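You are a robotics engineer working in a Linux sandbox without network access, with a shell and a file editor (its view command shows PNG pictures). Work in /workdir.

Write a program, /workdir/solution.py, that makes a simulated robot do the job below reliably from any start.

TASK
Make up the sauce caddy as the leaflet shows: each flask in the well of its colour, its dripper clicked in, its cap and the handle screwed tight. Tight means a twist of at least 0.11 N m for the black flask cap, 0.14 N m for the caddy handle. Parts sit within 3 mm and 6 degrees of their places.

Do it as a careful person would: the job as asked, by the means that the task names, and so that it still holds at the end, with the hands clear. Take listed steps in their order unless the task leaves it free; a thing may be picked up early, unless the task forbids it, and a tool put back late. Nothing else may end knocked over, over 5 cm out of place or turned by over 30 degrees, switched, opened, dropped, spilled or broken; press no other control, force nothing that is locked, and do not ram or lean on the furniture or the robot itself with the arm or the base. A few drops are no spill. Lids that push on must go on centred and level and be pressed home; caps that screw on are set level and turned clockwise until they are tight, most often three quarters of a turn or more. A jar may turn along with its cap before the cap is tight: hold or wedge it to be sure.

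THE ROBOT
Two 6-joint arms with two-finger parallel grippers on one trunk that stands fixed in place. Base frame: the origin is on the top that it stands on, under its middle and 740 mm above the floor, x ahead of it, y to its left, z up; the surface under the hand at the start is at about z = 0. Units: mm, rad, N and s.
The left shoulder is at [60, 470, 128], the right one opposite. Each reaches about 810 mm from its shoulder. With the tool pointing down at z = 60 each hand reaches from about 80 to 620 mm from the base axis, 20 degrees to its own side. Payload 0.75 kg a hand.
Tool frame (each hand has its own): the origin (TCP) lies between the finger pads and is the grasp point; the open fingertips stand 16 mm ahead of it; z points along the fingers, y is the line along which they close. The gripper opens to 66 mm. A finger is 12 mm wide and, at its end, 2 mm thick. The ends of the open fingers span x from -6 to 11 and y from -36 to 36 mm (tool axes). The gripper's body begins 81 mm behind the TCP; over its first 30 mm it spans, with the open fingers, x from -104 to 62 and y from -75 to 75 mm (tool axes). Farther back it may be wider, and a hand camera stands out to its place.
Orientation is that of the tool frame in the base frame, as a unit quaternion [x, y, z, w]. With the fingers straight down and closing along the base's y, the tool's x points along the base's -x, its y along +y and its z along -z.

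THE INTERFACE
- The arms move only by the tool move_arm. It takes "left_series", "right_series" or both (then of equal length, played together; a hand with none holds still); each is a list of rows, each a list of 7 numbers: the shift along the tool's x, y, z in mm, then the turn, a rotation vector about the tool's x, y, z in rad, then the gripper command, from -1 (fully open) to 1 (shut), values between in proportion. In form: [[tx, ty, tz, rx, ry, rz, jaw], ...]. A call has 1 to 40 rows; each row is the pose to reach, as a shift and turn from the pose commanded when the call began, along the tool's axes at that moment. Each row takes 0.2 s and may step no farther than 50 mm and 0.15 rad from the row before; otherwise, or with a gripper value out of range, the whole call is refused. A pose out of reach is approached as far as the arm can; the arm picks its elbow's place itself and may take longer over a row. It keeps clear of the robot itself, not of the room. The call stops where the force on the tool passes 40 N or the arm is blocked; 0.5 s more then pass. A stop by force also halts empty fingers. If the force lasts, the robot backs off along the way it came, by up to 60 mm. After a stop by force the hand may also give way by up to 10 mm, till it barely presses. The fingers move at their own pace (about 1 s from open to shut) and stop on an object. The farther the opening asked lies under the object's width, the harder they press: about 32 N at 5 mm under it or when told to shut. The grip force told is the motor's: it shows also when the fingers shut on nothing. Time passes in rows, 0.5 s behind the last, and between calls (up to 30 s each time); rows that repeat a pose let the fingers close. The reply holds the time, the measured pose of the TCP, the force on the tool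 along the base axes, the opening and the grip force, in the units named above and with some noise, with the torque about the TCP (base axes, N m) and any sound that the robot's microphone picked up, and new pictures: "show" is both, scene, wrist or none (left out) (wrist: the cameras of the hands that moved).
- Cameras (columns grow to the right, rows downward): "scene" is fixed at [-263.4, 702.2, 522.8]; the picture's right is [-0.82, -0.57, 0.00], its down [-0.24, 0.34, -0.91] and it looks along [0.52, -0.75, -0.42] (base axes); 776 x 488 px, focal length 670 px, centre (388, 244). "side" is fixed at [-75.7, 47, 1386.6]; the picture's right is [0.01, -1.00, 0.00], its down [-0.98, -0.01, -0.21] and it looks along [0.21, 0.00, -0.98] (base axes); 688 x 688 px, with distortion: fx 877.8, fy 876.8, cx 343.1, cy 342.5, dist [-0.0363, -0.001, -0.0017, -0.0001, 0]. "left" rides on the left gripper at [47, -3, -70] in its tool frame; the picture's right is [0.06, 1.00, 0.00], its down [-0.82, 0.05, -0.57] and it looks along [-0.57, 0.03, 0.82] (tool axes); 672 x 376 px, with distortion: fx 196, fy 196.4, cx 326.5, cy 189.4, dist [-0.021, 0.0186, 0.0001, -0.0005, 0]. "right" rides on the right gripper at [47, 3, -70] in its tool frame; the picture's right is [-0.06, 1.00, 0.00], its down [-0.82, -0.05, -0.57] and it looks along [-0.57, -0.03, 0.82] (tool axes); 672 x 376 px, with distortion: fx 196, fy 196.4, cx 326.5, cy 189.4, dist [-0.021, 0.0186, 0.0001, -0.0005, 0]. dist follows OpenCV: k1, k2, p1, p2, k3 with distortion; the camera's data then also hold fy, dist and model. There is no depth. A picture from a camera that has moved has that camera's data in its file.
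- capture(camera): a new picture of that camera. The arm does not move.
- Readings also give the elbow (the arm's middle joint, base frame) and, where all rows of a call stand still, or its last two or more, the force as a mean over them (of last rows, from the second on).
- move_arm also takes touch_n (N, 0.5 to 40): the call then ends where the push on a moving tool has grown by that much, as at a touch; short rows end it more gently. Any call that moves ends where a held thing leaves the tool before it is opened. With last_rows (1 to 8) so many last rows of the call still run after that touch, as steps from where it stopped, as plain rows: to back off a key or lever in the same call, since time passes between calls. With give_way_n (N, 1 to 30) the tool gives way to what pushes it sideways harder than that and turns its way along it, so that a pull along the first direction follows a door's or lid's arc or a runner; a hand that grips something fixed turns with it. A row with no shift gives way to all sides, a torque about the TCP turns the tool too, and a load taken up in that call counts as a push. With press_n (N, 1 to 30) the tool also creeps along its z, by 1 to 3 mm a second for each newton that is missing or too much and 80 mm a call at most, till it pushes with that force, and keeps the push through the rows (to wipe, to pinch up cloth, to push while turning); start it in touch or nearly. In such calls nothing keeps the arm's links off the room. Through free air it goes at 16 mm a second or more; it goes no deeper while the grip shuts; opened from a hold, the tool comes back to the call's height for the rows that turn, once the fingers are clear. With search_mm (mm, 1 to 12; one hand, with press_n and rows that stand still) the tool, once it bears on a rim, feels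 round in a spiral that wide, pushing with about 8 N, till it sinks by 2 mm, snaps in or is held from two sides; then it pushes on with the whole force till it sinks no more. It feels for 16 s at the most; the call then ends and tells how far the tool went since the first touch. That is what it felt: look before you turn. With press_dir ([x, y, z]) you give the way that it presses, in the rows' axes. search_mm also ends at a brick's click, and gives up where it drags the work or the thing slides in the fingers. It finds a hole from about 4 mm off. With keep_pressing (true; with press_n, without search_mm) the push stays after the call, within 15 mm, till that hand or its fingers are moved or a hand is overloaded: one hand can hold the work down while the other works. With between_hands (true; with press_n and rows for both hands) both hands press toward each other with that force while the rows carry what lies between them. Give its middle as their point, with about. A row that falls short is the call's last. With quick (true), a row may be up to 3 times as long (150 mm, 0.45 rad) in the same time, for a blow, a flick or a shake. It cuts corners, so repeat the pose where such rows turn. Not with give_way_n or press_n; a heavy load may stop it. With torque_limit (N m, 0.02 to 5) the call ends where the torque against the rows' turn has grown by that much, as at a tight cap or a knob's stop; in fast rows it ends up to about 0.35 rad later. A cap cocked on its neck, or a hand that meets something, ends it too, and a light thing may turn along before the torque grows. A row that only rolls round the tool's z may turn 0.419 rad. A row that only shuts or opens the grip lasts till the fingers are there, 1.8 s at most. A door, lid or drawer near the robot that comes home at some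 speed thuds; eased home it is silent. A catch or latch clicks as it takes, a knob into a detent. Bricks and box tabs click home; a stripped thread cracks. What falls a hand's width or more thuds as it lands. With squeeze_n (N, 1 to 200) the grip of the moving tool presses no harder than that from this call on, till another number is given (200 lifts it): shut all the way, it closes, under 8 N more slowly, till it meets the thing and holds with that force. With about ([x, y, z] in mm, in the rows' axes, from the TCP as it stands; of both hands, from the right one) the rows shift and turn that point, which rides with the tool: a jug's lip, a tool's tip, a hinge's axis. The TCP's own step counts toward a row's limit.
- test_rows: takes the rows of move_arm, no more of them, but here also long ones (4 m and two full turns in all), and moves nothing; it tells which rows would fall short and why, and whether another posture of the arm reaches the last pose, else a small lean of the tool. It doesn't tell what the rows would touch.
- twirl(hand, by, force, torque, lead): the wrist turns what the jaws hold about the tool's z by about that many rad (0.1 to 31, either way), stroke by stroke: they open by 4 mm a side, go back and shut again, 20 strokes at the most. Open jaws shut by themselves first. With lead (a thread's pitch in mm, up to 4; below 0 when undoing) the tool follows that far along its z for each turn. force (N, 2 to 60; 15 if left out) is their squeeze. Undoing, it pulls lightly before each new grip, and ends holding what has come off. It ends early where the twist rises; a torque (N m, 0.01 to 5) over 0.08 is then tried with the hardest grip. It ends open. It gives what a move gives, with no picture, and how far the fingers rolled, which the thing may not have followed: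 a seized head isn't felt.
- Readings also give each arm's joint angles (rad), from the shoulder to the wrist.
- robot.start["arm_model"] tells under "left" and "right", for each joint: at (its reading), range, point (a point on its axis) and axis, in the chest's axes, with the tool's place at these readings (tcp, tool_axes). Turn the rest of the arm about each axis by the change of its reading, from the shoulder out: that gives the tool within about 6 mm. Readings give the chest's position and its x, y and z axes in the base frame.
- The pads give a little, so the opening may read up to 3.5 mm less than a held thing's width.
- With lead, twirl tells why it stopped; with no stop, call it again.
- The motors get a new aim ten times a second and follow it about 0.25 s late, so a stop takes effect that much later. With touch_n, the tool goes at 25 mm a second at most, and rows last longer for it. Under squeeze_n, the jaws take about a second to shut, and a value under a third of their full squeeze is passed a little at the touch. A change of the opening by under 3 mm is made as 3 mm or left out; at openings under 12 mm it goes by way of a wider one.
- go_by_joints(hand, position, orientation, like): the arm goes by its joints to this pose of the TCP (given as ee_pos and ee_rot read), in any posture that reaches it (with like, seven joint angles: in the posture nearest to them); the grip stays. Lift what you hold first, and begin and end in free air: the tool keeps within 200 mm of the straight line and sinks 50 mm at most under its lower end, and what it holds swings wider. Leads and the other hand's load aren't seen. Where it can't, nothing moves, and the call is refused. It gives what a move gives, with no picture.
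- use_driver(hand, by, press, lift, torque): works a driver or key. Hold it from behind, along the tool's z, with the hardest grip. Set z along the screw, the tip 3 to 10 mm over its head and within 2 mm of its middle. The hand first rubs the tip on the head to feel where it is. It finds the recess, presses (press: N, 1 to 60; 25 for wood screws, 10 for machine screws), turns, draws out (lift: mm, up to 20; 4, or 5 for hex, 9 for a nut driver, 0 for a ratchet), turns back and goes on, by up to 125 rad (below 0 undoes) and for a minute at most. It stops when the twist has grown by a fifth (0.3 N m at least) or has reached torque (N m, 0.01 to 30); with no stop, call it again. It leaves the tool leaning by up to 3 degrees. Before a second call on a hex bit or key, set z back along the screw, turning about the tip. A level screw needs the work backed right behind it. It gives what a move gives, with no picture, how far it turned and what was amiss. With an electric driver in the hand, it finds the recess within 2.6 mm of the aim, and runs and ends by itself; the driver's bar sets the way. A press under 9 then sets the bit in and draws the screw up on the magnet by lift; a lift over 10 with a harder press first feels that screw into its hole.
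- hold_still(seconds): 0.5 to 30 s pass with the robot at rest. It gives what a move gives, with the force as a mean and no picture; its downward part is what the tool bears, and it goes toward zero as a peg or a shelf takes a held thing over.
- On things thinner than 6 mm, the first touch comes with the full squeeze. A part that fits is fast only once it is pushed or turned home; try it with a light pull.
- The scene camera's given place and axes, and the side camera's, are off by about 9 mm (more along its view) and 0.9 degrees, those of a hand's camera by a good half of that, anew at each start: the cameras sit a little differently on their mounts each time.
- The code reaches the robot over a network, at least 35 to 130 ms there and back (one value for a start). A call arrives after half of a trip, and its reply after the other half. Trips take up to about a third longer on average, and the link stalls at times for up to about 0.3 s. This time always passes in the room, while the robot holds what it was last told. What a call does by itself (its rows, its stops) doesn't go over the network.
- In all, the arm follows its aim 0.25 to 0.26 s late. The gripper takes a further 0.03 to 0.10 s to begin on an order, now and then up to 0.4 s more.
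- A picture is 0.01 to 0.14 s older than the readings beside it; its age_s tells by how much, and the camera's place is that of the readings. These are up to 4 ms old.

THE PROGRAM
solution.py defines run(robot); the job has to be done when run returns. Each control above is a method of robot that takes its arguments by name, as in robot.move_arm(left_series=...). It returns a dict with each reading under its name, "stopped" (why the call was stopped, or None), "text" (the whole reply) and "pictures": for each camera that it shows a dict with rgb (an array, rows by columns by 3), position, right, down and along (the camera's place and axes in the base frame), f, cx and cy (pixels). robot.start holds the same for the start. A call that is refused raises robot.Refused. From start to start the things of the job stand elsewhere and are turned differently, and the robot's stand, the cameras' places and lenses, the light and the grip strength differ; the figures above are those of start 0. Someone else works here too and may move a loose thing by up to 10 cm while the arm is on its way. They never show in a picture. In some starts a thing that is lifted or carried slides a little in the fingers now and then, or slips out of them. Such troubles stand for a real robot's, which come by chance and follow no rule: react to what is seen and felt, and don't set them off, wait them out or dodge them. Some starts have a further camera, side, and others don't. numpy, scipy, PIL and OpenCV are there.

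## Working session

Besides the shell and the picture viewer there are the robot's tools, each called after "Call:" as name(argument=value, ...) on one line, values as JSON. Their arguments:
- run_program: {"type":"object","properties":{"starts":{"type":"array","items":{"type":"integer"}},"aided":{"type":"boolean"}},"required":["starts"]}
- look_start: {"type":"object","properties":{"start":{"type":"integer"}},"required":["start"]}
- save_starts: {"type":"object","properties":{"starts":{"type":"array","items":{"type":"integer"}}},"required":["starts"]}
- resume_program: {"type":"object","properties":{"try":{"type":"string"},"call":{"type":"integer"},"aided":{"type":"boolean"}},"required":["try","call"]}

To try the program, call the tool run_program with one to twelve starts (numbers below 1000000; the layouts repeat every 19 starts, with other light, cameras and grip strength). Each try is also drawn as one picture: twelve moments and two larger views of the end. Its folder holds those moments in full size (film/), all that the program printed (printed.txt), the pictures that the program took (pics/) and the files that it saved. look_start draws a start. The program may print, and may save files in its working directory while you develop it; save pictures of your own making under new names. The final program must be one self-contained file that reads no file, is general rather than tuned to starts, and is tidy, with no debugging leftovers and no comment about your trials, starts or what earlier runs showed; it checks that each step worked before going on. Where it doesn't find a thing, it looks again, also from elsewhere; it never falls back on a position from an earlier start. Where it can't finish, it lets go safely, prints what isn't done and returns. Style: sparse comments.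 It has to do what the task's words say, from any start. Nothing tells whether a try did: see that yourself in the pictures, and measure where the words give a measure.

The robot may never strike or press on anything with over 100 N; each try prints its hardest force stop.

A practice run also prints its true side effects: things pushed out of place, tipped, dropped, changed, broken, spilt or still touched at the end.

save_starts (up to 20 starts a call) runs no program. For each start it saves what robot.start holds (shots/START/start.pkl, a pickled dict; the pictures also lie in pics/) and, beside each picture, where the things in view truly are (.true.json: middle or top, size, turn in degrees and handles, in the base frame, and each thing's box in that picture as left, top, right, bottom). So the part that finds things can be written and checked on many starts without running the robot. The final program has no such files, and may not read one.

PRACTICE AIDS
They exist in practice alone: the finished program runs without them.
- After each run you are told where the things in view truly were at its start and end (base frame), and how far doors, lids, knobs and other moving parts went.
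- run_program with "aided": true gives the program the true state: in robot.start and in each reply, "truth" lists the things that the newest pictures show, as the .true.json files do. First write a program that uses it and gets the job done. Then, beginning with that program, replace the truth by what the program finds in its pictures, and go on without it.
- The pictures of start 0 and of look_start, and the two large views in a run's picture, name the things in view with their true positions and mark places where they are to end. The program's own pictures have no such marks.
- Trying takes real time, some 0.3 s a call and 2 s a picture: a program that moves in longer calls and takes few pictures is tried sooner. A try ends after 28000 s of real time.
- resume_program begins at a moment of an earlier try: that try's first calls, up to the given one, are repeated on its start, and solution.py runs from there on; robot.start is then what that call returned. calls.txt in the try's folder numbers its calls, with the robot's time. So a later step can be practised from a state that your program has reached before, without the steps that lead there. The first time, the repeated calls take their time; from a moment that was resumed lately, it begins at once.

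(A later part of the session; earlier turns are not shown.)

View /workdir/v/side_a.png

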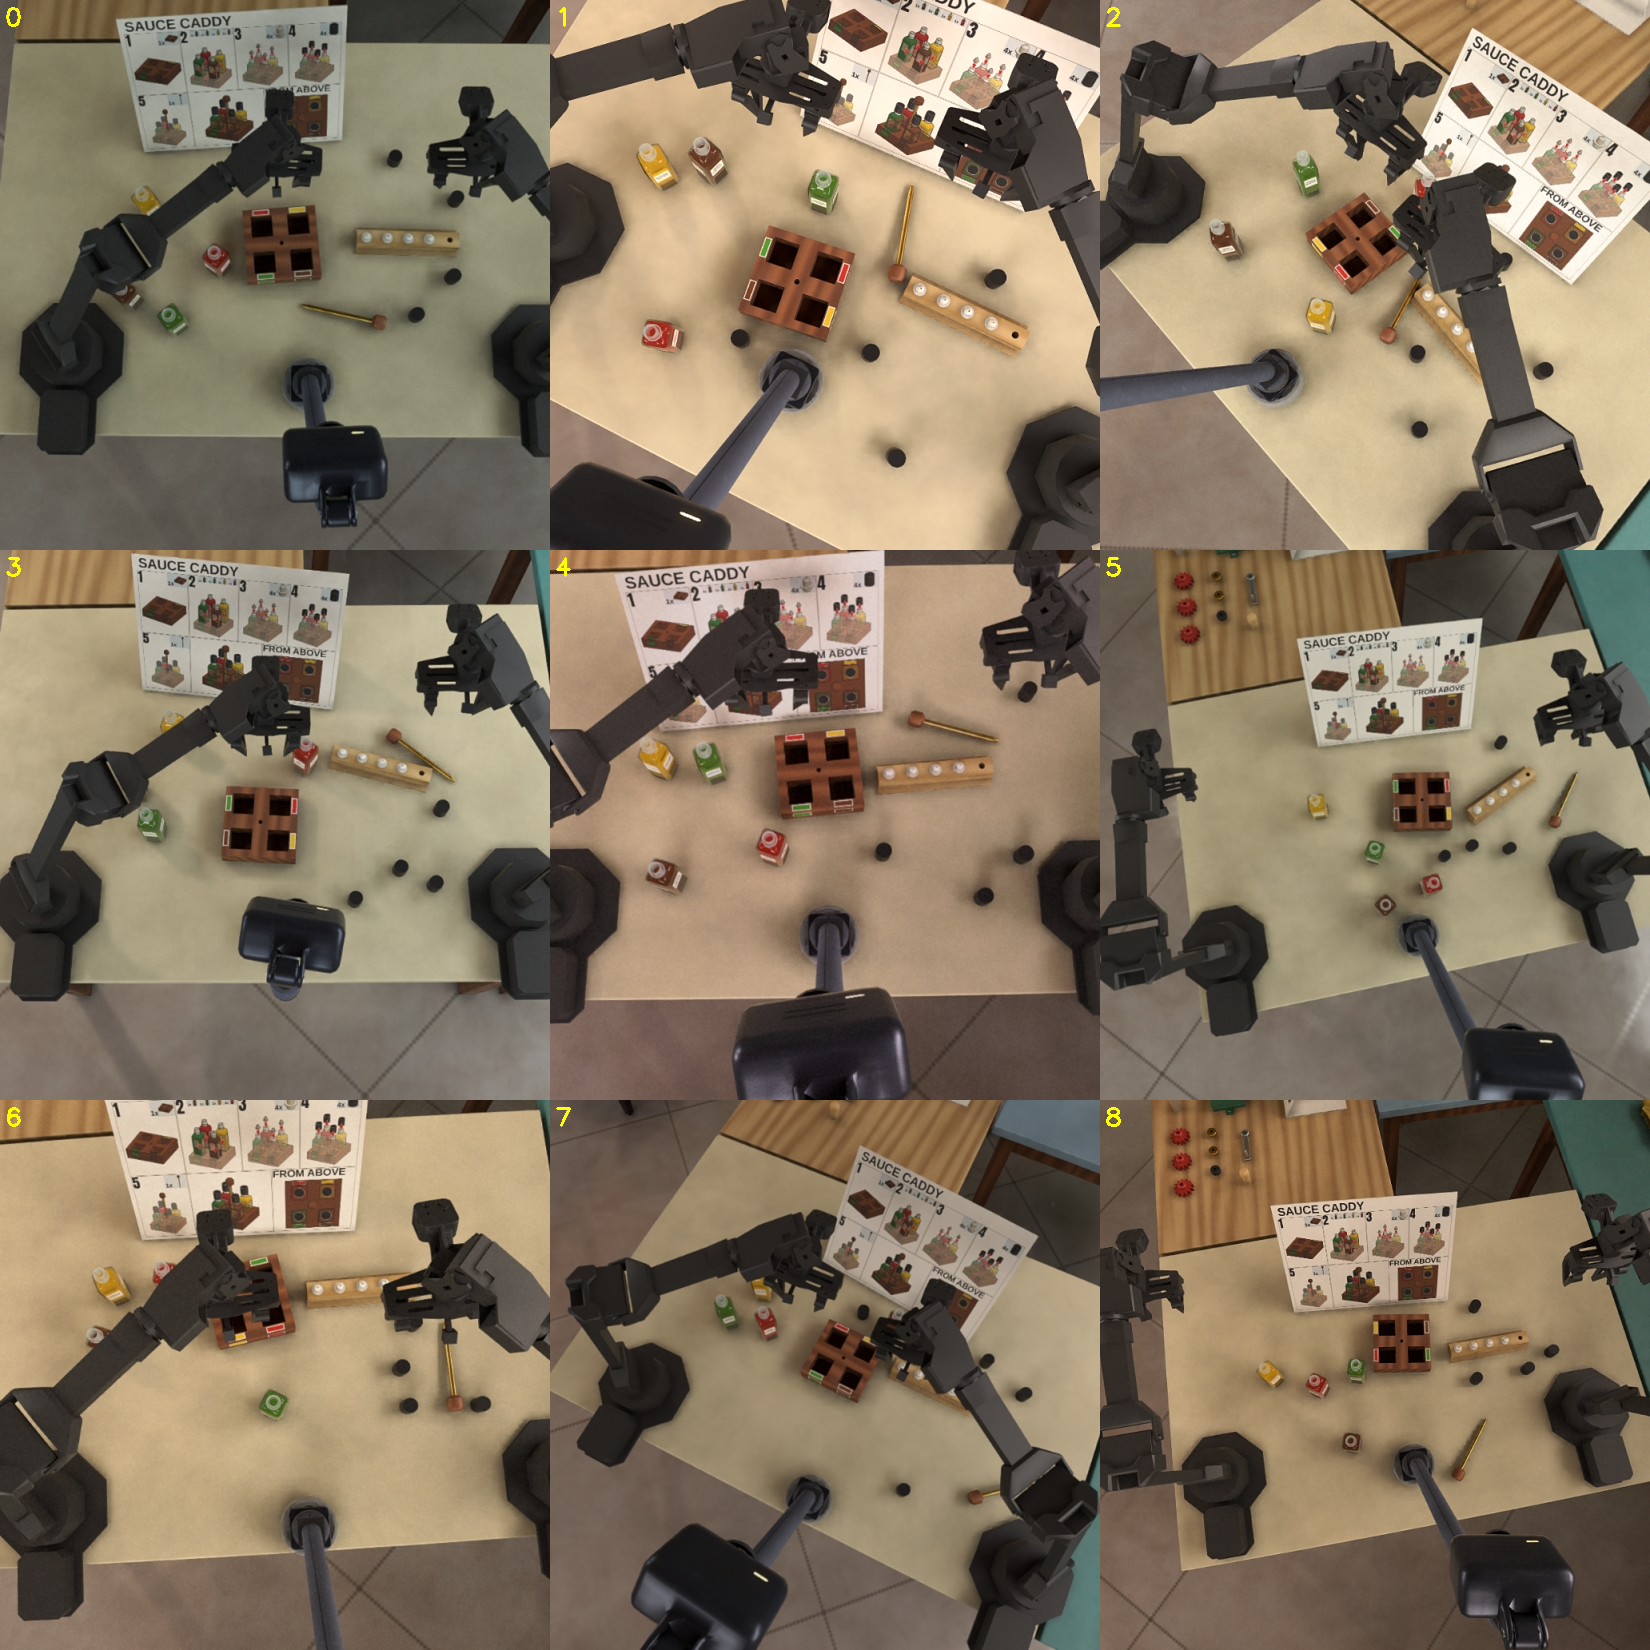

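View /workdir/v/scene_a.png

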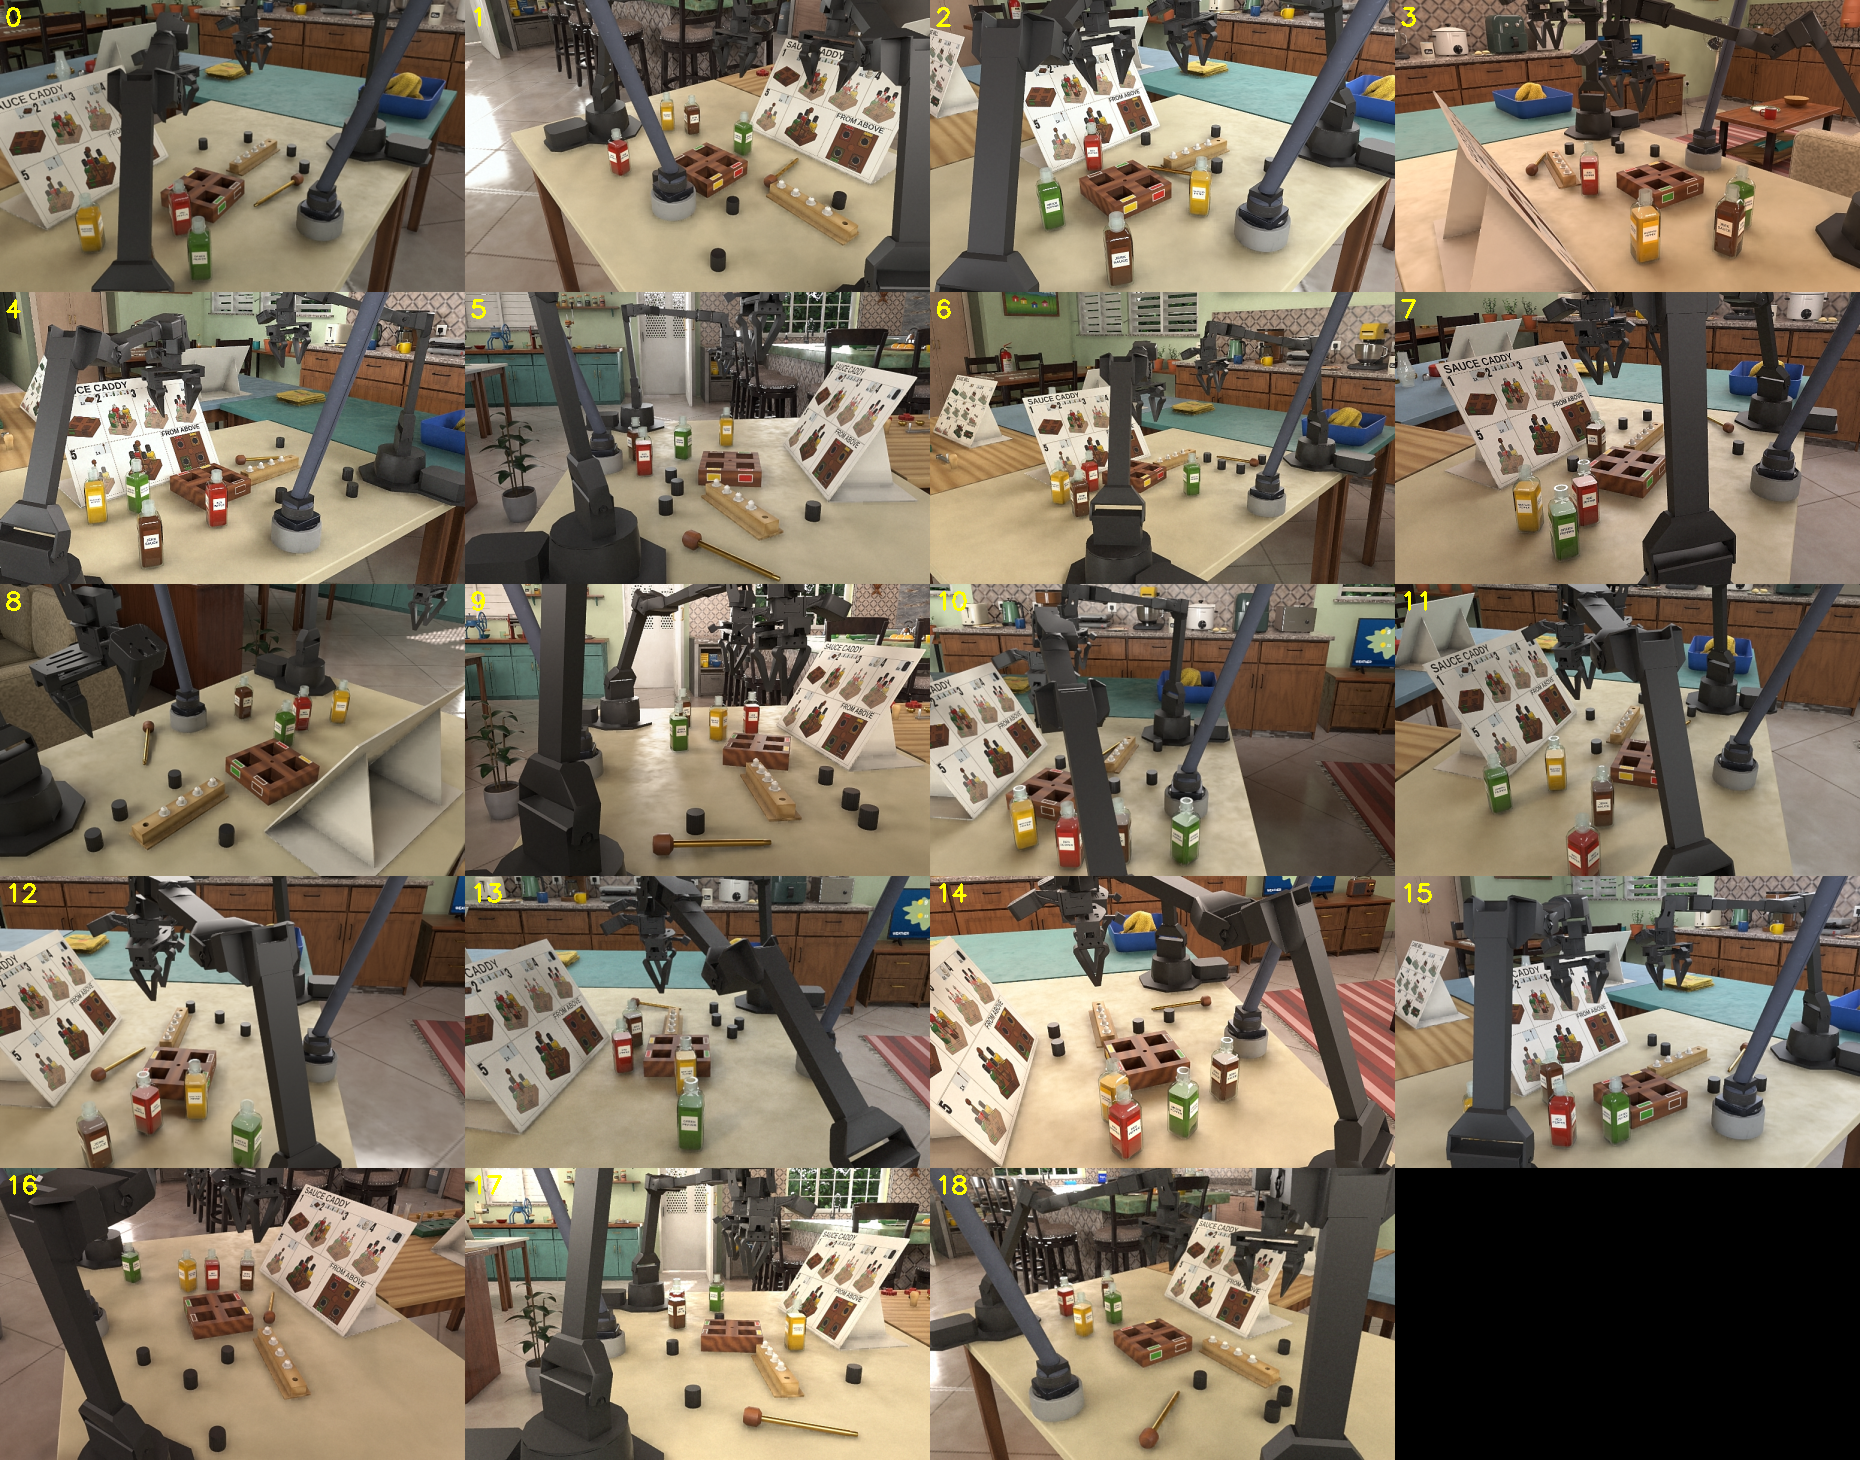

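Call:
save_starts(starts=[19,20,21,22,23,24,25,26,27,28,29,30,31,32,33,34,35,36,37])

```text
shots/19: start.pkl, pics/000_scene.true.json, pics/000_right.true.json, pics/000_left.true.json, pics/000_side.true.json
shots/20: start.pkl, pics/000_scene.true.json, pics/000_right.true.json, pics/000_left.true.json, pics/000_side.true.json
shots/21: start.pkl, pics/000_scene.true.json, pics/000_right.true.json, pics/000_left.true.json, pics/000_side.true.json
shots/22: start.pkl, pics/000_scene.true.json, pics/000_right.true.json, pics/000_left.true.json, pics/000_side.true.json
shots/23: start.pkl, pics/000_scene.true.json, pics/000_right.true.json, pics/000_left.true.json, pics/000_side.true.json
shots/24: start.pkl, pics/000_scene.true.json, pics/000_right.true.json, pics/000_left.true.json, pics/000_side.true.json
shots/25: start.pkl, pics/000_scene.true.json, pics/000_right.true.json, pics/000_left.true.json, pics/000_side.true.json
shots/26: start.pkl, pics/000_scene.true.json, pics/000_right.true.json, pics/000_left.true.json, pics/000_side.true.json
shots/27: start.pkl, pics/000_scene.true.json, pics/000_right.true.json, pics/000_left.true.json, pics/000_side.true.json
shots/28: start.pkl, pics/000_scene.true.json, pics/000_right.true.json, pics/000_left.true.json, pics/000_side.true.json
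shots/29: start.pkl, pics/000_scene.true.json, pics/000_right.true.json, pics/000_left.true.json, pics/000_side.true.json
shots/30: start.pkl, pics/000_scene.true.json, pics/000_right.true.json, pics/000_left.true.json, pics/000_side.true.json
shots/31: start.pkl, pics/000_scene.true.json, pics/000_right.true.json, pics/000_left.true.json, pics/000_side.true.json
shots/32: start.pkl, pics/000_scene.true.json, pics/000_right.true.json, pics/000_left.true.json, pics/000_side.true.json
shots/33: start.pkl, pics/000_scene.true.json, pics/000_right.true.json, pics/000_left.true.json, pics/000_side.true.json
shots/34: start.pkl, pics/000_scene.true.json, pics/000_right.true.json, pics/000_left.true.json, pics/000_side.true.json
shots/35: start.pkl, pics/000_scene.true.json, pics/000_right.true.json, pics/000_left.true.json, pics/000_side.true.json
shots/36: start.pkl, pics/000_scene.true.json, pics/000_right.true.json, pics/000_left.true.json, pics/000_side.true.json
shots/37: start.pkl, pics/000_scene.true.json, pics/000_right.true.json, pics/000_left.true.json, pics/000_side.true.json
```

```bash
cd /workdir; python - <<'E'
import pickle,cv2,numpy as np
for s in range(38):
    st=pickle.load(open(f'shots/{s}/start.pkl','rb'))
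    print(s,{c:(p['rgb'].shape[:2],p['f'],p['cx'],p['cy'],np.round(p['position']).tolist()) for c,p in st['pictures'].items() if c in('side','left')})
st=pickle.load(open(f'shots/1/start.pkl','rb'))
a=st['pictures']['scene']['rgb'][:,:,::-1]
cv2.imwrite('v/a.png',cv2.resize(a[60:330,460:740],None,fx=4,fy=4,interpolation=cv2.INTER_CUBIC))
E
```

```text
0 {'left': ((376, 672), 196.0, 326.5, 189.4, [298.0, 62.0, 291.0]), 'side': ((688, 688), 877.8, 343.1, 342.5, [-76.0, 47.0, 1387.0])}
1 {'left': ((376, 672), 196.0, 326.5, 189.4, [269.0, 153.0, 292.0]), 'side': ((688, 688), 790.1, 343.1, 342.5, [-2.0, -55.0, 1035.0])}
2 {'left': ((376, 672), 196.0, 326.5, 189.4, [295.0, 84.0, 328.0]), 'side': ((688, 688), 630.7, 343.1, 342.5, [27.0, -228.0, 949.0])}
3 {'left': ((376, 672), 196.0, 326.5, 189.4, [239.0, 19.0, 291.0]), 'side': ((688, 688), 877.8, 343.1, 342.5, [-227.0, 2.0, 1367.0])}
4 {'left': ((376, 672), 196.0, 326.5, 189.4, [293.0, 88.0, 291.0]), 'side': ((688, 688), 770.2, 343.1, 342.5, [-90.0, -1.0, 1075.0])}
5 {'left': ((376, 672), 196.0, 326.5, 189.4, [347.0, 468.0, 272.0]), 'side': ((688, 688), 562.6, 343.1, 342.5, [41.0, 94.0, 1136.0])}
6 {'left': ((376, 672), 196.0, 326.5, 189.4, [290.0, 99.0, 292.0]), 'side': ((688, 688), 675.4, 343.1, 342.5, [123.0, 37.0, 1014.0])}
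7 {'left': ((376, 672), 196.0, 326.5, 189.4, [267.0, 159.0, 334.0]), 'side': ((688, 688), 591.4, 343.1, 342.5, [-35.0, -57.0, 1068.0])}
8 {'left': ((376, 672), 196.0, 326.5, 189.4, [349.0, 467.0, 349.0]), 'side': ((688, 688), 539.4, 343.1, 342.5, [-15.0, 98.0, 1109.0])}
9 {'left': ((376, 672), 196.0, 326.5, 189.4, [297.0, 70.0, 291.0]), 'side': ((688, 688), 786.0, 343.1, 342.5, [-0.0, -319.0, 1338.0])}
10 {'left': ((376, 672), 196.0, 326.5, 189.4, [240.0, -1.0, 291.0]), 'side': ((688, 688), 517.8, 343.1, 342.5, [-20.0, 53.0, 1050.0])}
11 {'left': ((376, 672), 196.0, 326.5, 189.4, [296.0, 75.0, 292.0]), 'side': ((688, 688), 667.5, 343.1, 342.5, [497.0, 149.0, 1015.0])}
12 {'left': ((376, 672), 196.0, 326.5, 189.4, [286.0, 111.0, 315.0]), 'side': ((688, 688), 829.0, 343.1, 342.5, [-193.0, -163.0, 1325.0])}
13 {'left': ((376, 672), 196.0, 326.5, 189.4, [304.0, 29.0, 290.0]), 'side': ((688, 688), 612.6, 343.1, 342.5, [-65.0, -160.0, 1063.0])}
14 {'left': ((376, 672), 196.0, 326.5, 189.4, [292.0, 94.0, 328.0]), 'side': ((688, 688), 726.5, 343.1, 342.5, [90.0, 45.0, 1006.0])}
15 {'left': ((376, 672), 196.0, 326.5, 189.4, [281.0, 124.0, 291.0]), 'side': ((688, 688), 697.1, 343.1, 342.5, [10.0, 1.0, 1037.0])}
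16 {'left': ((376, 672), 196.0, 326.5, 189.4, [347.0, 469.0, 273.0]), 'side': ((688, 688), 557.2, 343.1, 342.5, [37.0, 81.0, 1089.0])}
17 {'left': ((376, 672), 196.0, 326.5, 189.4, [279.0, 131.0, 291.0]), 'side': ((688, 688), 542.5, 343.1, 342.5, [65.0, 243.0, 1048.0])}
18 {'left': ((376, 672), 196.0, 326.5, 189.4, [298.0, 67.0, 291.0]), 'side': ((688, 688), 663.1, 343.1, 342.5, [36.0, -12.0, 993.0])}
19 {'left': ((376, 672), 196.0, 326.5, 189.4, [239.0, 19.0, 290.0]), 'side': ((688, 688), 715.7, 343.1, 342.5, [-137.0, 24.0, 1002.0])}
20 {'left': ((376, 672), 196.0, 326.5, 189.4, [284.0, 118.0, 292.0]), 'side': ((688, 688), 631.1, 343.1, 342.5, [-14.0, 83.0, 1042.0])}
21 {'left': ((376, 672), 196.0, 326.5, 189.4, [292.0, 92.0, 292.0]), 'side': ((688, 688), 722.9, 343.1, 342.5, [89.0, -12.0, 992.0])}
22 {'left': ((376, 672), 196.0, 326.5, 189.4, [240.0, -4.0, 290.0]), 'side': ((688, 688), 703.6, 343.1, 342.5, [5.0, 3.0, 1068.0])}
23 {'left': ((376, 672), 196.0, 326.5, 189.4, [302.0, 37.0, 290.0]), 'side': ((688, 688), 710.6, 343.1, 342.5, [-53.0, -261.0, 1058.0])}
24 {'left': ((376, 672), 196.0, 326.5, 189.4, [347.0, 468.0, 273.0]), 'side': ((688, 688), 877.8, 343.1, 342.5, [-258.0, -204.0, 1407.0])}
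25 {'left': ((376, 672), 196.0, 326.5, 189.4, [287.0, 108.0, 292.0]), 'side': ((688, 688), 673.0, 343.1, 342.5, [119.0, 50.0, 1013.0])}
26 {'left': ((376, 672), 196.0, 326.5, 189.4, [318.0, 199.0, 292.0]), 'side': ((688, 688), 877.8, 343.1, 342.5, [-218.0, 1009.0, 1417.0])}
27 {'left': ((376, 672), 196.0, 326.5, 189.4, [348.0, 467.0, 324.0]), 'side': ((688, 688), 546.9, 343.1, 342.5, [-17.0, -96.0, 1101.0])}
28 {'left': ((376, 672), 196.0, 326.5, 189.4, [292.0, 92.0, 291.0]), 'side': ((688, 688), 631.8, 343.1, 342.5, [77.0, 14.0, 1048.0])}
29 {'left': ((376, 672), 196.0, 326.5, 189.4, [302.0, 43.0, 291.0]), 'side': ((688, 688), 872.6, 343.1, 342.5, [-95.0, -13.0, 1400.0])}
30 {'left': ((376, 672), 196.0, 326.5, 189.4, [293.0, 87.0, 291.0]), 'side': ((688, 688), 699.5, 343.1, 342.5, [59.0, 268.0, 1009.0])}
31 {'left': ((376, 672), 196.0, 326.5, 189.4, [294.0, 82.0, 290.0]), 'side': ((688, 688), 534.8, 343.1, 342.5, [24.0, -181.0, 1015.0])}
32 {'left': ((376, 672), 196.0, 326.5, 189.4, [240.0, 4.0, 289.0]), 'side': ((688, 688), 598.3, 343.1, 342.5, [28.0, -321.0, 1059.0])}
33 {'left': ((376, 672), 196.0, 326.5, 189.4, [236.0, 48.0, 341.0]), 'side': ((688, 688), 877.8, 343.1, 342.5, [-377.0, 813.0, 1402.0])}
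34 {'left': ((376, 672), 196.0, 326.5, 189.4, [289.0, 99.0, 291.0]), 'side': ((688, 688), 877.8, 343.1, 342.5, [-348.0, 614.0, 1112.0])}
35 {'left': ((376, 672), 196.0, 326.5, 189.4, [240.0, -5.0, 290.0]), 'side': ((688, 688), 858.5, 343.1, 342.5, [356.0, -58.0, 1436.0])}
36 {'left': ((376, 672), 196.0, 326.5, 189.4, [291.0, 97.0, 290.0]), 'side': ((688, 688), 537.3, 343.1, 342.5, [73.0, 128.0, 1074.0])}
37 {'left': ((376, 672), 196.0, 326.5, 189.4, [302.0, 38.0, 290.0]), 'side': ((688, 688), 623.0, 343.1, 342.5, [127.0, 67.0, 1020.0])}
```

View /workdir/v/a.png

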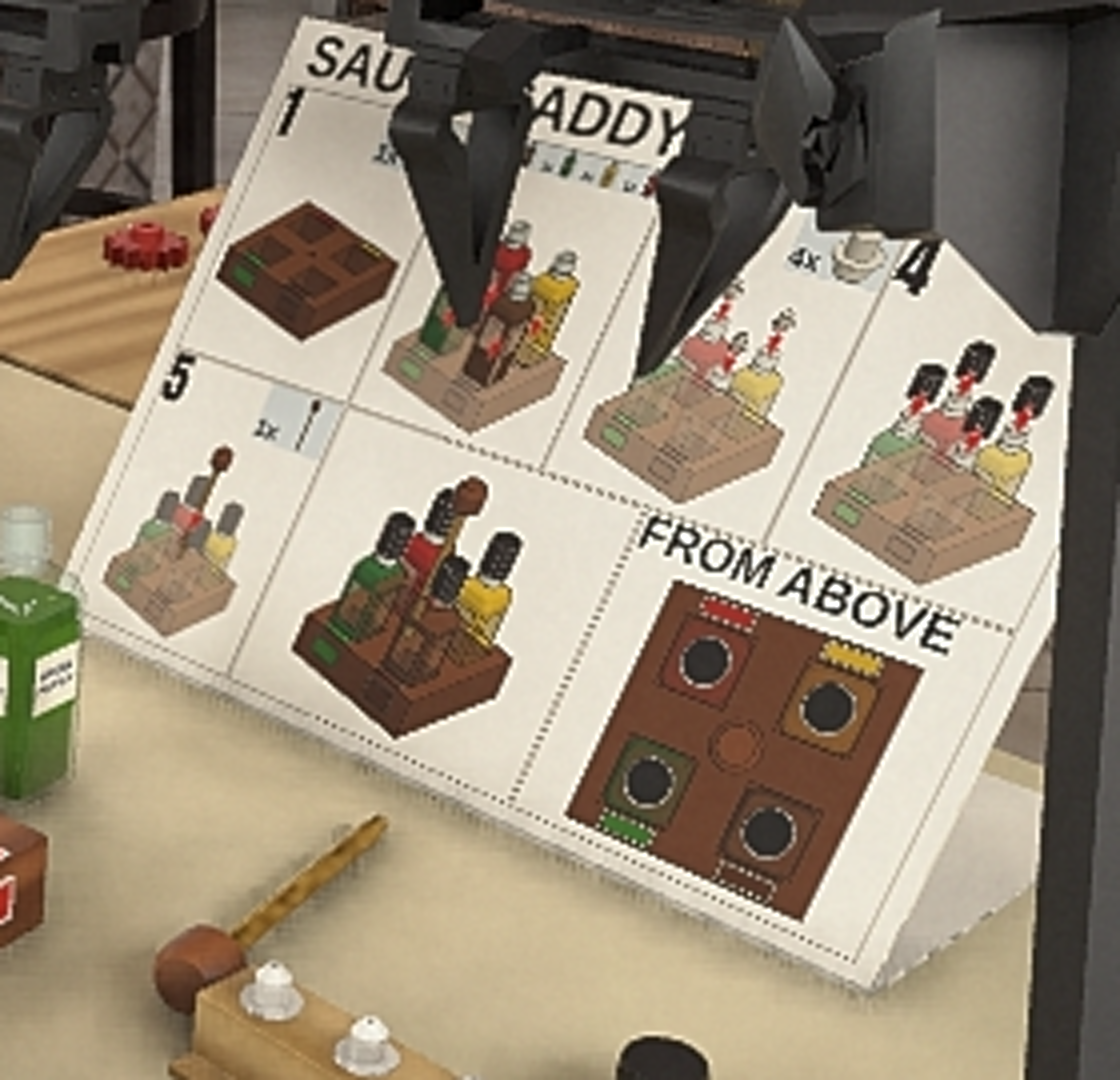

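Call:
look_start(start=1)

```text
t: 0.0
left_ee_pos: [316.7, 156.5, 221.8]
left_ee_rot: [0.003, 1.0, 0.008, -0.007]
left_force: [-0.3, -0.2, -0.3]
left_torque: [0.01, 0.03, -0.01]
left_width: 66.0
left_grasp_force: 0.1
left_joint angles: [0.885, 0.171, 0.0, 1.374, 0.0, 1.62, 0.88]
left_elbow: [130.0, 385.2, 413.9]
right_ee_pos: [332.9, -113.6, 256.8]
right_ee_rot: [-0.004, 1.0, -0.009, -0.006]
right_force: [-0.4, 0.7, 0.3]
right_torque: [0.03, -0.01, -0.01]
right_width: 66.0
right_grasp_force: 0.1
right_joint angles: [0.918, 0.358, 0.0, 0.983, -0.002, 1.822, 0.909]
right_elbow: [157.9, -342.0, 388.1]
chest position: [0.2, -0.0, 128.0]
chest axes: [[1.0, -0.0002, 0.0], [0.0002, 1.0, 0.0], [0.0, 0.0, 1.0]]
pictures: runs/003_start1/pics/000_scene.png, runs/003_start1/pics/000_right.png, runs/003_start1/pics/000_left.png, runs/003_start1/pics/000_side.png
```

```bash
cd /workdir; ls -R runs | head -30; python - <<'E'
import json,glob,pickle
for s in range(19,38):
    th={}
    seen=set()
    for c in ['side','scene','left','right']:
        try: j=json.load(open(f'shots/{s}/pics/000_{c}.true.json'))
        except: continue
        for t in j['things']:
            k=(t['name'],tuple(t['centre']))
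            if k in seen: continue
            seen.add(k)
            th.setdefault(t['name'],[]).append((t['centre'],t['yaw'],t['size'],t['tilt']))
    print('==',s)
    for n in sorted(th):
        if n=='white dripper': continue
        print('  ',n[:12],[(tuple(int(x) for x in a[0][:2]),int(a[1])) for a in th[n]],end=';')
    print()
E
```

```text
runs:
003_start1

runs/003_start1:
pics

runs/003_start1/pics:
000_left.json
000_left.png
000_right.json
000_right.png
000_scene.json
000_scene.png
000_side.json
000_side.png
== 19
   black flask  [((139, -217), 78), ((470, -184), 75), ((382, -308), 177), ((218, -293), -160)];   brown sauce  [((172, 355), -129)];   caddy handle [((140, -72), 1)];   dripper hold [((293, -203), -92)];   green sauce  [((122, 262), -52)];   leaflet [((598, 141), -86)];   red sauce fl [((242, 180), 144)];   sauce caddy [((281, 52), -85)];   yellow sauce [((357, 323), -52)];
== 20
   black flask  [((24, 104), -41), ((-35, -198), 108), ((294, -227), 136), ((94, -93), -34)];   brown sauce  [((259, 280), -106)];   caddy handle [((301, -59), -60)];   dripper hold [((220, -205), -90)];   green sauce  [((294, 88), -175)];   leaflet [((517, -15), -89)];   red sauce fl [((-27, 209), -73)];   sauce caddy [((144, 61), -173)];   yellow sauce [((214, 351), -35)];
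== 21
   black flask  [((472, -140), 77), ((359, -333), 66), ((217, -148), -147), ((122, -245), -73)];   brown sauce  [((104, 260), -121)];   caddy handle [((272, -64), -58)];   dripper hold [((300, -169), -96)];   green sauce  [((313, 259), -19)];   leaflet [((616, -48), -86)];   red sauce fl [((450, 59), -130)];   sauce caddy [((293, 90), 84)];   yellow sauce [((134, 20), -148)];
== 22
   black flask  [((88, -299), -131), ((246, -323), -174), ((57, -139), 6), ((120, -232), 108)];   brown sauce  [((287, 303), 14)];   caddy handle [((364, -291), -53)];   dripper hold [((341, -204), -106)];   green sauce  [((202, 262), -6)];   leaflet [((601, 89), -97)];   red sauce fl [((347, -44), -36)];   sauce caddy [((211, 47), 177)];   yellow sauce [((410, 226), -18)];
== 23
   black flask  [((146, -97), -178), ((136, -343), -32), ((450, -382), -43), ((64, -267), 110)];   brown sauce  [((101, 273), -109)];   caddy handle [((379, -238), 179)];   dripper hold [((292, -196), -86)];   green sauce  [((304, 205), 20)];   leaflet [((500, 109), -86)];   red sauce fl [((149, 93), 70)];   sauce caddy [((292, 14), -85)];   yellow sauce [((314, 299), 70)];
== 24
   black flask  [((177, -110), 166), ((189, -185), -12), ((163, -277), 15), ((447, -331), 33)];   brown sauce  [((84, 64), 32)];   caddy handle [((261, -459), 35)];   dripper hold [((307, -295), -66)];   green sauce  [((216, 61), -119)];   red sauce fl [((110, -55), -175)];   sauce caddy [((327, -84), 169)];   yellow sauce [((359, 178), 87)];
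== 25
   black flask  [((359, -225), -173), ((197, -333), 119), ((275, -192), 47), ((202, -200), -39)];   brown sauce  [((350, 348), 158)];   caddy handle [((273, -287), -76)];   dripper hold [((433, -131), -89)];   green sauce  [((216, 49), 60)];   leaflet [((656, 77), -91)];   red sauce fl [((462, 229), 170)];   sauce caddy [((419, 85), 100)];   yellow sauce [((457, 336), -69)];
== 26
   black flask  [((457, 81), 83), ((107, -175), 83), ((430, -343), -96), ((470, -237), 85)];   brown sauce  [((439, -5), -84)];   caddy handle [((207, -379), -126)];   dripper hold [((360, -145), -92)];   green sauce  [((298, 367), -44)];   leaflet [((619, 17), -97)];   red sauce fl [((313, 268), -41)];   sauce caddy [((320, 71), -91)];   yellow sauce [((399, 327), -160)];
== 27
   black flask  [((189, -342), -147), ((382, -246), 13), ((187, -203), 155), ((223, -417), -155)];   brown sauce  [((77, 139), -108)];   caddy handle [((13, -150), -116)];   dripper hold [((270, -255), -90)];   green sauce  [((252, 97), 74)];   red sauce fl [((233, 200), 143)];   sauce caddy [((314, -30), -10)];   yellow sauce [((283, 313), -144)];
== 28
   black flask  [((219, -273), 37), ((507, -109), 3), ((495, -292), -17), ((501, -224), -140)];   brown sauce  [((257, 376), -64)];   caddy handle [((238, -331), -73)];   dripper hold [((370, -155), -90)];   green sauce  [((227, 147), 101)];   leaflet [((666, 162), -86)];   red sauce fl [((452, 288), 180)];   sauce caddy [((413, 64), -111)];   yellow sauce [((344, 231), 144)];
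== 29
   black flask  [((357, -181), -112), ((97, -332), -10), ((179, -64), 88), ((92, -116), -30)];   brown sauce  [((120, 182), 93)];   caddy handle [((244, -290), -29)];   dripper hold [((201, -264), -97)];   green sauce  [((-1, 170), -41)];   leaflet [((549, -119), -91)];   red sauce fl [((205, 203), 3)];   sauce caddy [((313, -7), 165)];   yellow sauce [((310, 158), -148)];
== 30
   black flask  [((436, -224), -69), ((134, -338), 42), ((308, -401), 0), ((352, -33), -138)];   brown sauce  [((252, 229), -157)];   caddy handle [((162, -204), 174)];   dripper hold [((312, -190), -92)];   green sauce  [((469, 242), 136)];   leaflet [((596, -49), -93)];   red sauce fl [((240, 367), 157)];   sauce caddy [((204, 17), 0)];   yellow sauce [((387, 142), 110)];
== 31
   black flask  [((174, -164), 28), ((89, -218), -107), ((255, -233), 17), ((353, -295), -9)];   brown sauce  [((394, 325), 133)];   caddy handle [((463, 19), -38)];   dripper hold [((370, -155), -90)];   green sauce  [((141, 296), -23)];   leaflet [((641, -16), -90)];   red sauce fl [((332, 231), -22)];   sauce caddy [((309, 67), -91)];   yellow sauce [((248, 183), 6)];
== 32
   black flask  [((164, -244), -38), ((235, -377), -67), ((187, -183), -180), ((229, -273), -66)];   brown sauce  [((445, -117), -144)];   caddy handle [((425, -412), -116)];   dripper hold [((354, -233), -88)];   green sauce  [((280, 274), -94)];   leaflet [((641, 37), -98)];   red sauce fl [((445, 17), 112)];   sauce caddy [((323, -29), -88)];   yellow sauce [((298, 108), 9)];
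== 33
   black flask  [((228, -142), -168), ((427, -79), 119), ((139, -181), 138), ((437, -168), -108)];   brown sauce  [((114, 159), 19)];   caddy handle [((85, -252), -78)];   dripper hold [((314, -186), -88)];   green sauce  [((217, 235), 132)];   leaflet [((589, 34), -95)];   red sauce fl [((319, 260), 122)];   sauce caddy [((243, 23), -83)];   yellow sauce [((325, 180), 38)];
== 34
   black flask  [((431, -206), -171), ((352, -178), 56), ((51, -175), 20), ((120, -89), 161)];   brown sauce  [((334, 211), 177)];   caddy handle [((178, -284), -178)];   dripper hold [((265, -134), -90)];   green sauce  [((131, 203), 174)];   leaflet [((538, 66), -77)];   red sauce fl [((189, 283), 129)];   sauce caddy [((196, 79), -98)];   yellow sauce [((292, 397), 164)];
== 35
   black flask  [((293, -214), -115), ((117, -164), 83), ((198, -268), -131), ((207, -427), -100)];   brown sauce  [((450, 91), -113)];   caddy handle [((475, -33), -13)];   dripper hold [((395, -263), -94)];   green sauce  [((135, 250), 131)];   leaflet [((654, 2), -83)];   red sauce fl [((354, 125), 80)];   sauce caddy [((318, -45), -92)];   yellow sauce [((285, 142), 25)];
== 36
   black flask  [((205, -273), 50), ((297, 224), -178), ((164, -17), 107), ((527, -189), -152)];   brown sauce  [((172, 189), 122)];   caddy handle [((367, -363), -90)];   dripper hold [((378, -149), -88)];   green sauce  [((301, 373), 60)];   leaflet [((633, 203), -83)];   red sauce fl [((171, 300), 76)];   sauce caddy [((314, 58), -97)];   yellow sauce [((461, 1), -89)];
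== 37
   black flask  [((334, -298), 180), ((255, -146), -81), ((520, -189), -178), ((274, -308), 99)];   brown sauce  [((386, 385), 145)];   caddy handle [((126, -172), 102)];   dripper hold [((386, -146), -95)];   green sauce  [((320, 262), -179)];   leaflet [((645, 107), -101)];   red sauce fl [((245, 412), -86)];   sauce caddy [((297, 59), -8)];   yellow sauce [((209, 249), -72)];
```

View /workdir/runs/003_start1/pics/000_side.png

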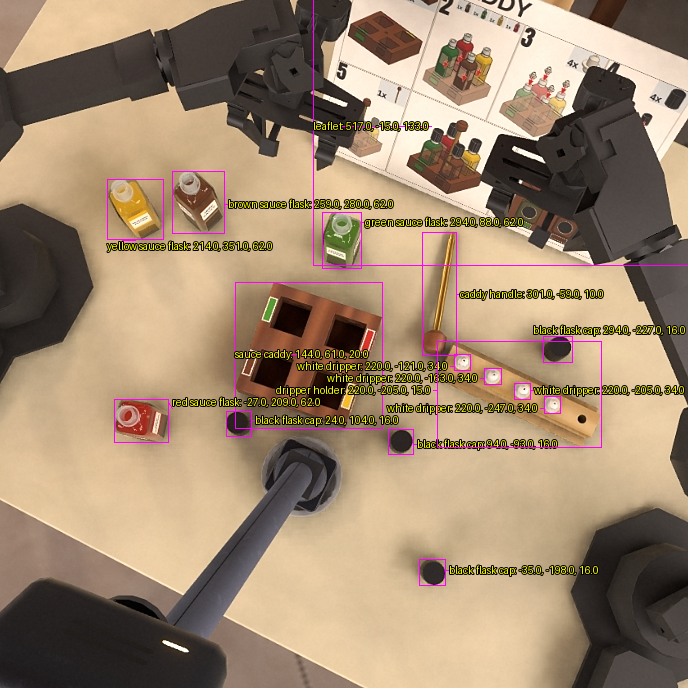

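```bash
cd /workdir; cat > t_kin.py <<'E'
import pickle,numpy as np
from scipy.spatial.transform import Rotation as Ro
np.set_printoptions(precision=3,suppress=True)
for s in [0,1,5]:
  st=pickle.load(open(f'shots/{s}/start.pkl','rb'))
  for h in ['left','right']:
    m=st['arm_model'][h]
    pts=np.array(m['point']);ax=np.array(m['axis']);tcp=np.array(m['tcp']);R=np.array(m['tool_axes']).T
    for i in range(7):
        if not ax[i].any(): continue
        Q=Ro.from_rotvec(-m['at'][i]*ax[i]/np.linalg.norm(ax[i])).as_matrix()
        for j in range(i+1,7):
            pts[j]=pts[i]+Q@(pts[j]-pts[i]); ax[j]=Q@ax[j]
        tcp=pts[i]+Q@(tcp-pts[i]);R=Q@R
    print(s,h);print(np.hstack([pts,ax]));print(tcp);print(R)
    p=st['pictures'][h]
    Rt=Ro.from_quat(st[h+'_ee_rot']).as_matrix()
    print('cam',Rt.T@(p['position']-st[h+'_ee_pos']), Rt.T@p['right'],Rt.T@p['down'],Rt.T@p['along'])
E
python t_kin.py
```

```text
0 left
[[ 60.    470.    -48.      0.      0.     -1.   ]
 [ 60.    470.     -0.     -0.      1.      0.   ]
 [ 60.    470.     -0.      0.      0.      0.   ]
 [119.543 469.954 299.999  -0.      1.     -0.   ]
 [119.513 470.047 500.018  -0.      0.     -1.   ]
 [119.558 469.994 600.067  -0.      1.      0.   ]
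 [119.602 470.019 704.797  -0.      0.     -1.   ]]
[119.555 470.035 799.822]
[[ 1.     0.001 -0.001]
 [-0.001  1.    -0.   ]
 [ 0.001  0.     1.   ]]
cam [ 48.456  -2.722 -69.785] [0.058 0.998 0.001] [-0.816  0.048 -0.576] [-0.575  0.033  0.817]
0 right
[[  60.    -470.     -48.       0.       0.       1.   ]
 [  60.    -470.       0.      -0.       1.       0.   ]
 [  60.    -470.       0.       0.       0.       0.   ]
 [ 119.538 -470.017  299.997   -0.       1.      -0.   ]
 [ 119.551 -469.988  500.037    0.       0.       1.   ]
 [ 119.505 -470.012  600.032    0.       1.       0.   ]
 [ 119.527 -470.054  704.758   -0.      -0.       1.   ]]
[ 119.488 -470.038  799.78 ]
[[ 1.    -0.001 -0.001]
 [ 0.001  1.    -0.   ]
 [ 0.001 -0.     1.   ]]
cam [ 46.614   1.514 -69.49 ] [-0.061  0.998  0.   ] [-0.816 -0.05  -0.576] [-0.575 -0.036  0.817]
1 left
[[ 60.    470.    -48.      0.      0.     -1.   ]
 [ 60.    470.     -0.      0.      1.      0.   ]
 [ 60.    470.     -0.      0.      0.      0.   ]
 [119.502 469.981 300.029   0.      1.      0.   ]
 [119.545 469.984 500.125  -0.      0.     -1.   ]
 [119.514 469.94  600.072   0.      1.     -0.   ]
 [119.572 469.975 704.798  -0.     -0.     -1.   ]]
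[119.425 469.903 799.818]
[[ 1.     0.001 -0.001]
 [-0.001  1.     0.   ]
 [ 0.001 -0.     1.   ]]
cam [ 48.265  -2.464 -69.877] [ 0.061  0.998 -0.001] [-0.816  0.049 -0.576] [-0.575  0.036  0.818]
1 right
[[  60.    -470.     -48.       0.       0.       1.   ]
 [  60.    -470.       0.       0.       1.       0.   ]
 [  60.    -470.       0.       0.       0.       0.   ]
 [ 119.489 -470.011  300.018    0.       1.      -0.   ]
 [ 119.507 -470.033  500.093   -0.      -0.       1.   ]
 [ 119.494 -469.995  600.033    0.       1.       0.   ]
 [ 119.507 -470.005  704.758    0.      -0.       1.   ]]
[ 119.429 -469.997  799.779]
[[ 1.    -0.001 -0.001]
 [ 0.001  1.    -0.   ]
 [ 0.001  0.     1.   ]]
cam [ 46.824   1.412 -69.676] [-0.06   0.998 -0.001] [-0.816 -0.05  -0.575] [-0.574 -0.034  0.818]
5 left
[[ 60.    470.    -48.      0.      0.     -1.   ]
 [ 60.    470.      0.     -0.      1.      0.   ]
 [ 60.    470.      0.      0.      0.      0.   ]
 [119.584 470.021 300.076  -0.      1.     -0.   ]
 [119.687 470.02  500.079  -0.      0.     -1.   ]
 [119.638 469.97  600.07    0.      1.     -0.   ]
 [119.664 470.017 704.794  -0.     -0.     -1.   ]]
[119.591 469.997 799.813]
[[ 1.     0.001 -0.001]
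 [-0.001  1.     0.   ]
 [ 0.001 -0.     1.   ]]
cam [ 48.387  -2.301 -69.755] [0.061 0.998 0.001] [-0.817  0.05  -0.574] [-0.573  0.035  0.819]
5 right
[[  60.    -470.     -48.       0.       0.       1.   ]
 [  60.    -470.       0.      -0.       1.       0.   ]
 [  60.    -470.       0.       0.       0.       0.   ]
 [ 119.571 -470.029  299.984   -0.       1.      -0.   ]
 [ 119.559 -469.974  499.923    0.       0.       1.   ]
 [ 119.559 -470.014  599.913   -0.       1.       0.   ]
 [ 119.531 -469.961  704.635   -0.      -0.       1.   ]]
[ 119.405 -470.002  799.654]
[[ 1.    -0.001 -0.001]
 [ 0.001  1.    -0.   ]
 [ 0.001  0.     1.   ]]
cam [ 46.558   1.601 -69.493] [-0.06   0.998 -0.   ] [-0.817 -0.049 -0.575] [-0.574 -0.034  0.818]
```

```bash
cd /workdir; cat > explib.py <<'E'
import numpy as np, pickle, time
from scipy.spatial.transform import Rotation as Ro
np.set_printoptions(precision=2,suppress=True,linewidth=200)
def Rz(a): return Ro.from_rotvec([0,0,a]).as_matrix()
def Ry(a): return Ro.from_rotvec([0,a,0]).as_matrix()
def Rx(a): return Ro.from_rotvec([a,0,0]).as_matrix()
DOWN=np.diag([-1.,1,-1])
def down(yaw,tilt=0): return Rz(np.radians(yaw))@Ry(-np.radians(tilt))@DOWN
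class X:
    def __init__(s,robot):
        s.r=robot; s.log=[]; s.last=robot.start; s.cmd={}; s.jaw={'left':-1,'right':-1}
        s.log.append(('start',{},robot.start))
    def call(s,name,**k):
        t=time.time()
        try: o=getattr(s.r,name)(**k)
        except s.r.Refused as e:
            print('REFUSED',name,e); return None
        if 'left_ee_pos' in o: s.last=o
        s.log.append((name,k,o,{h:(v[0].copy(),v[1].copy()) for h,v in s.cmd.items()}))
        return o
    def pose(s,h): return np.array(s.last[h+'_ee_pos']),Ro.from_quat(s.last[h+'_ee_rot']).as_matrix()
    def rep(s,h,tag=''):
        p,R=s.pose(h); c=s.cmd[h]; o=s.last
        print(tag,h,'t',o['t'],'cmd',c[0],'err',p-c[0],'rot',np.degrees(Ro.from_matrix(R@c[1].T).as_rotvec()),'F',o[h+'_force'],'T',o[h+'_torque'],'w',o[h+'_width'],o[h+'_grasp_force'],'q',o[h+'_joint angles'],o['stopped'])
    def gj(s,h,p,R):
        old=s.cmd.get(h)
        s.cmd[h]=(np.array(p,float),R)
        o=s.call('go_by_joints',hand=h,position=list(map(float,p)),orientation=Ro.from_matrix(R).as_quat().tolist())
        if o is None and old: s.cmd[h]=old
        if o: s.rep(h,'gj')
        return o
    def mv(s,h,p,R=None,jaw=None,step=30,rstep=0.12,hold=1,**k):
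        p0,R0=s.cmd[h]
        if R is None: R=R0
        if jaw is not None: s.jaw[h]=jaw
        d=R0.T@(np.array(p,float)-p0); w=Ro.from_matrix(R0.T@R).as_rotvec()
        n=max(1,int(np.ceil(max(np.linalg.norm(d)/step,np.linalg.norm(w)/rstep))))
        rows=[list(d*f)+list(w*f)+[s.jaw[h]] for f in list(np.arange(1,n+1)/n)+[1]*hold]
        s.cmd[h]=(np.array(p,float),R)
        o=s.call('move_arm',**{h+'_series':[[float(x) for x in r] for r in rows]},**k)
        if o: s.rep(h,'mv')
        return o
    def cap(s,c): return s.call('capture',camera=c)
    def save(s):
        pickle.dump(s.log,open('log.pkl','wb'))
E
cat > body.py <<'E'
def run(robot):
    x=X(robot)
    print({k:v for k,v in robot.start.items() if k=='truth'})
    t0=time.time()
    o=x.gj('right',[300,-330,260],down(0)); print(o['text'])
    x.gj('left',[330,100,230],down(0))
    o=x.cap('left'); print(o['text'], o.keys())
    for p,R in [([300,60,200],down(0)),([290,55,200],down(-50)),([290,55,200],down(-100)),([290,55,150],down(-140)),([290,55,110],down(-90)),([310,52,90],down(-85))]:
        o=x.mv('left',p,R,show='wrist')
    print(o['text'])
    x.mv('left',[290,55,220],down(-50))
    for p,R in [([242,180,220],down(-36)),([242,180,170],down(-36)),([242,180,150],down(-36)),([242,180,220],down(-36)),([300,350,240],down(0))]:
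        o=x.mv('left',p,R,show='wrist')
    for p,R in [([320,-200,180],down(0)),([300,-160,100],down(0)),([295,-160,75],down(0)),([295,-160,100],down(60,30)),([240,-160,90],down(0,45)),([218,-293,100],down(0)),([218,-293,65],down(0)),([190,-140,140],down(60)),([170,-100,80],down(80)),([290,0,150],down(60))]:
        o=x.mv('right',p,R,show='wrist')
    x.cap('side'); x.cap('scene')
    print('real',time.time()-t0)
    x.save()
E
cat explib.py body.py > solution.py
```

```text
(no output)
```

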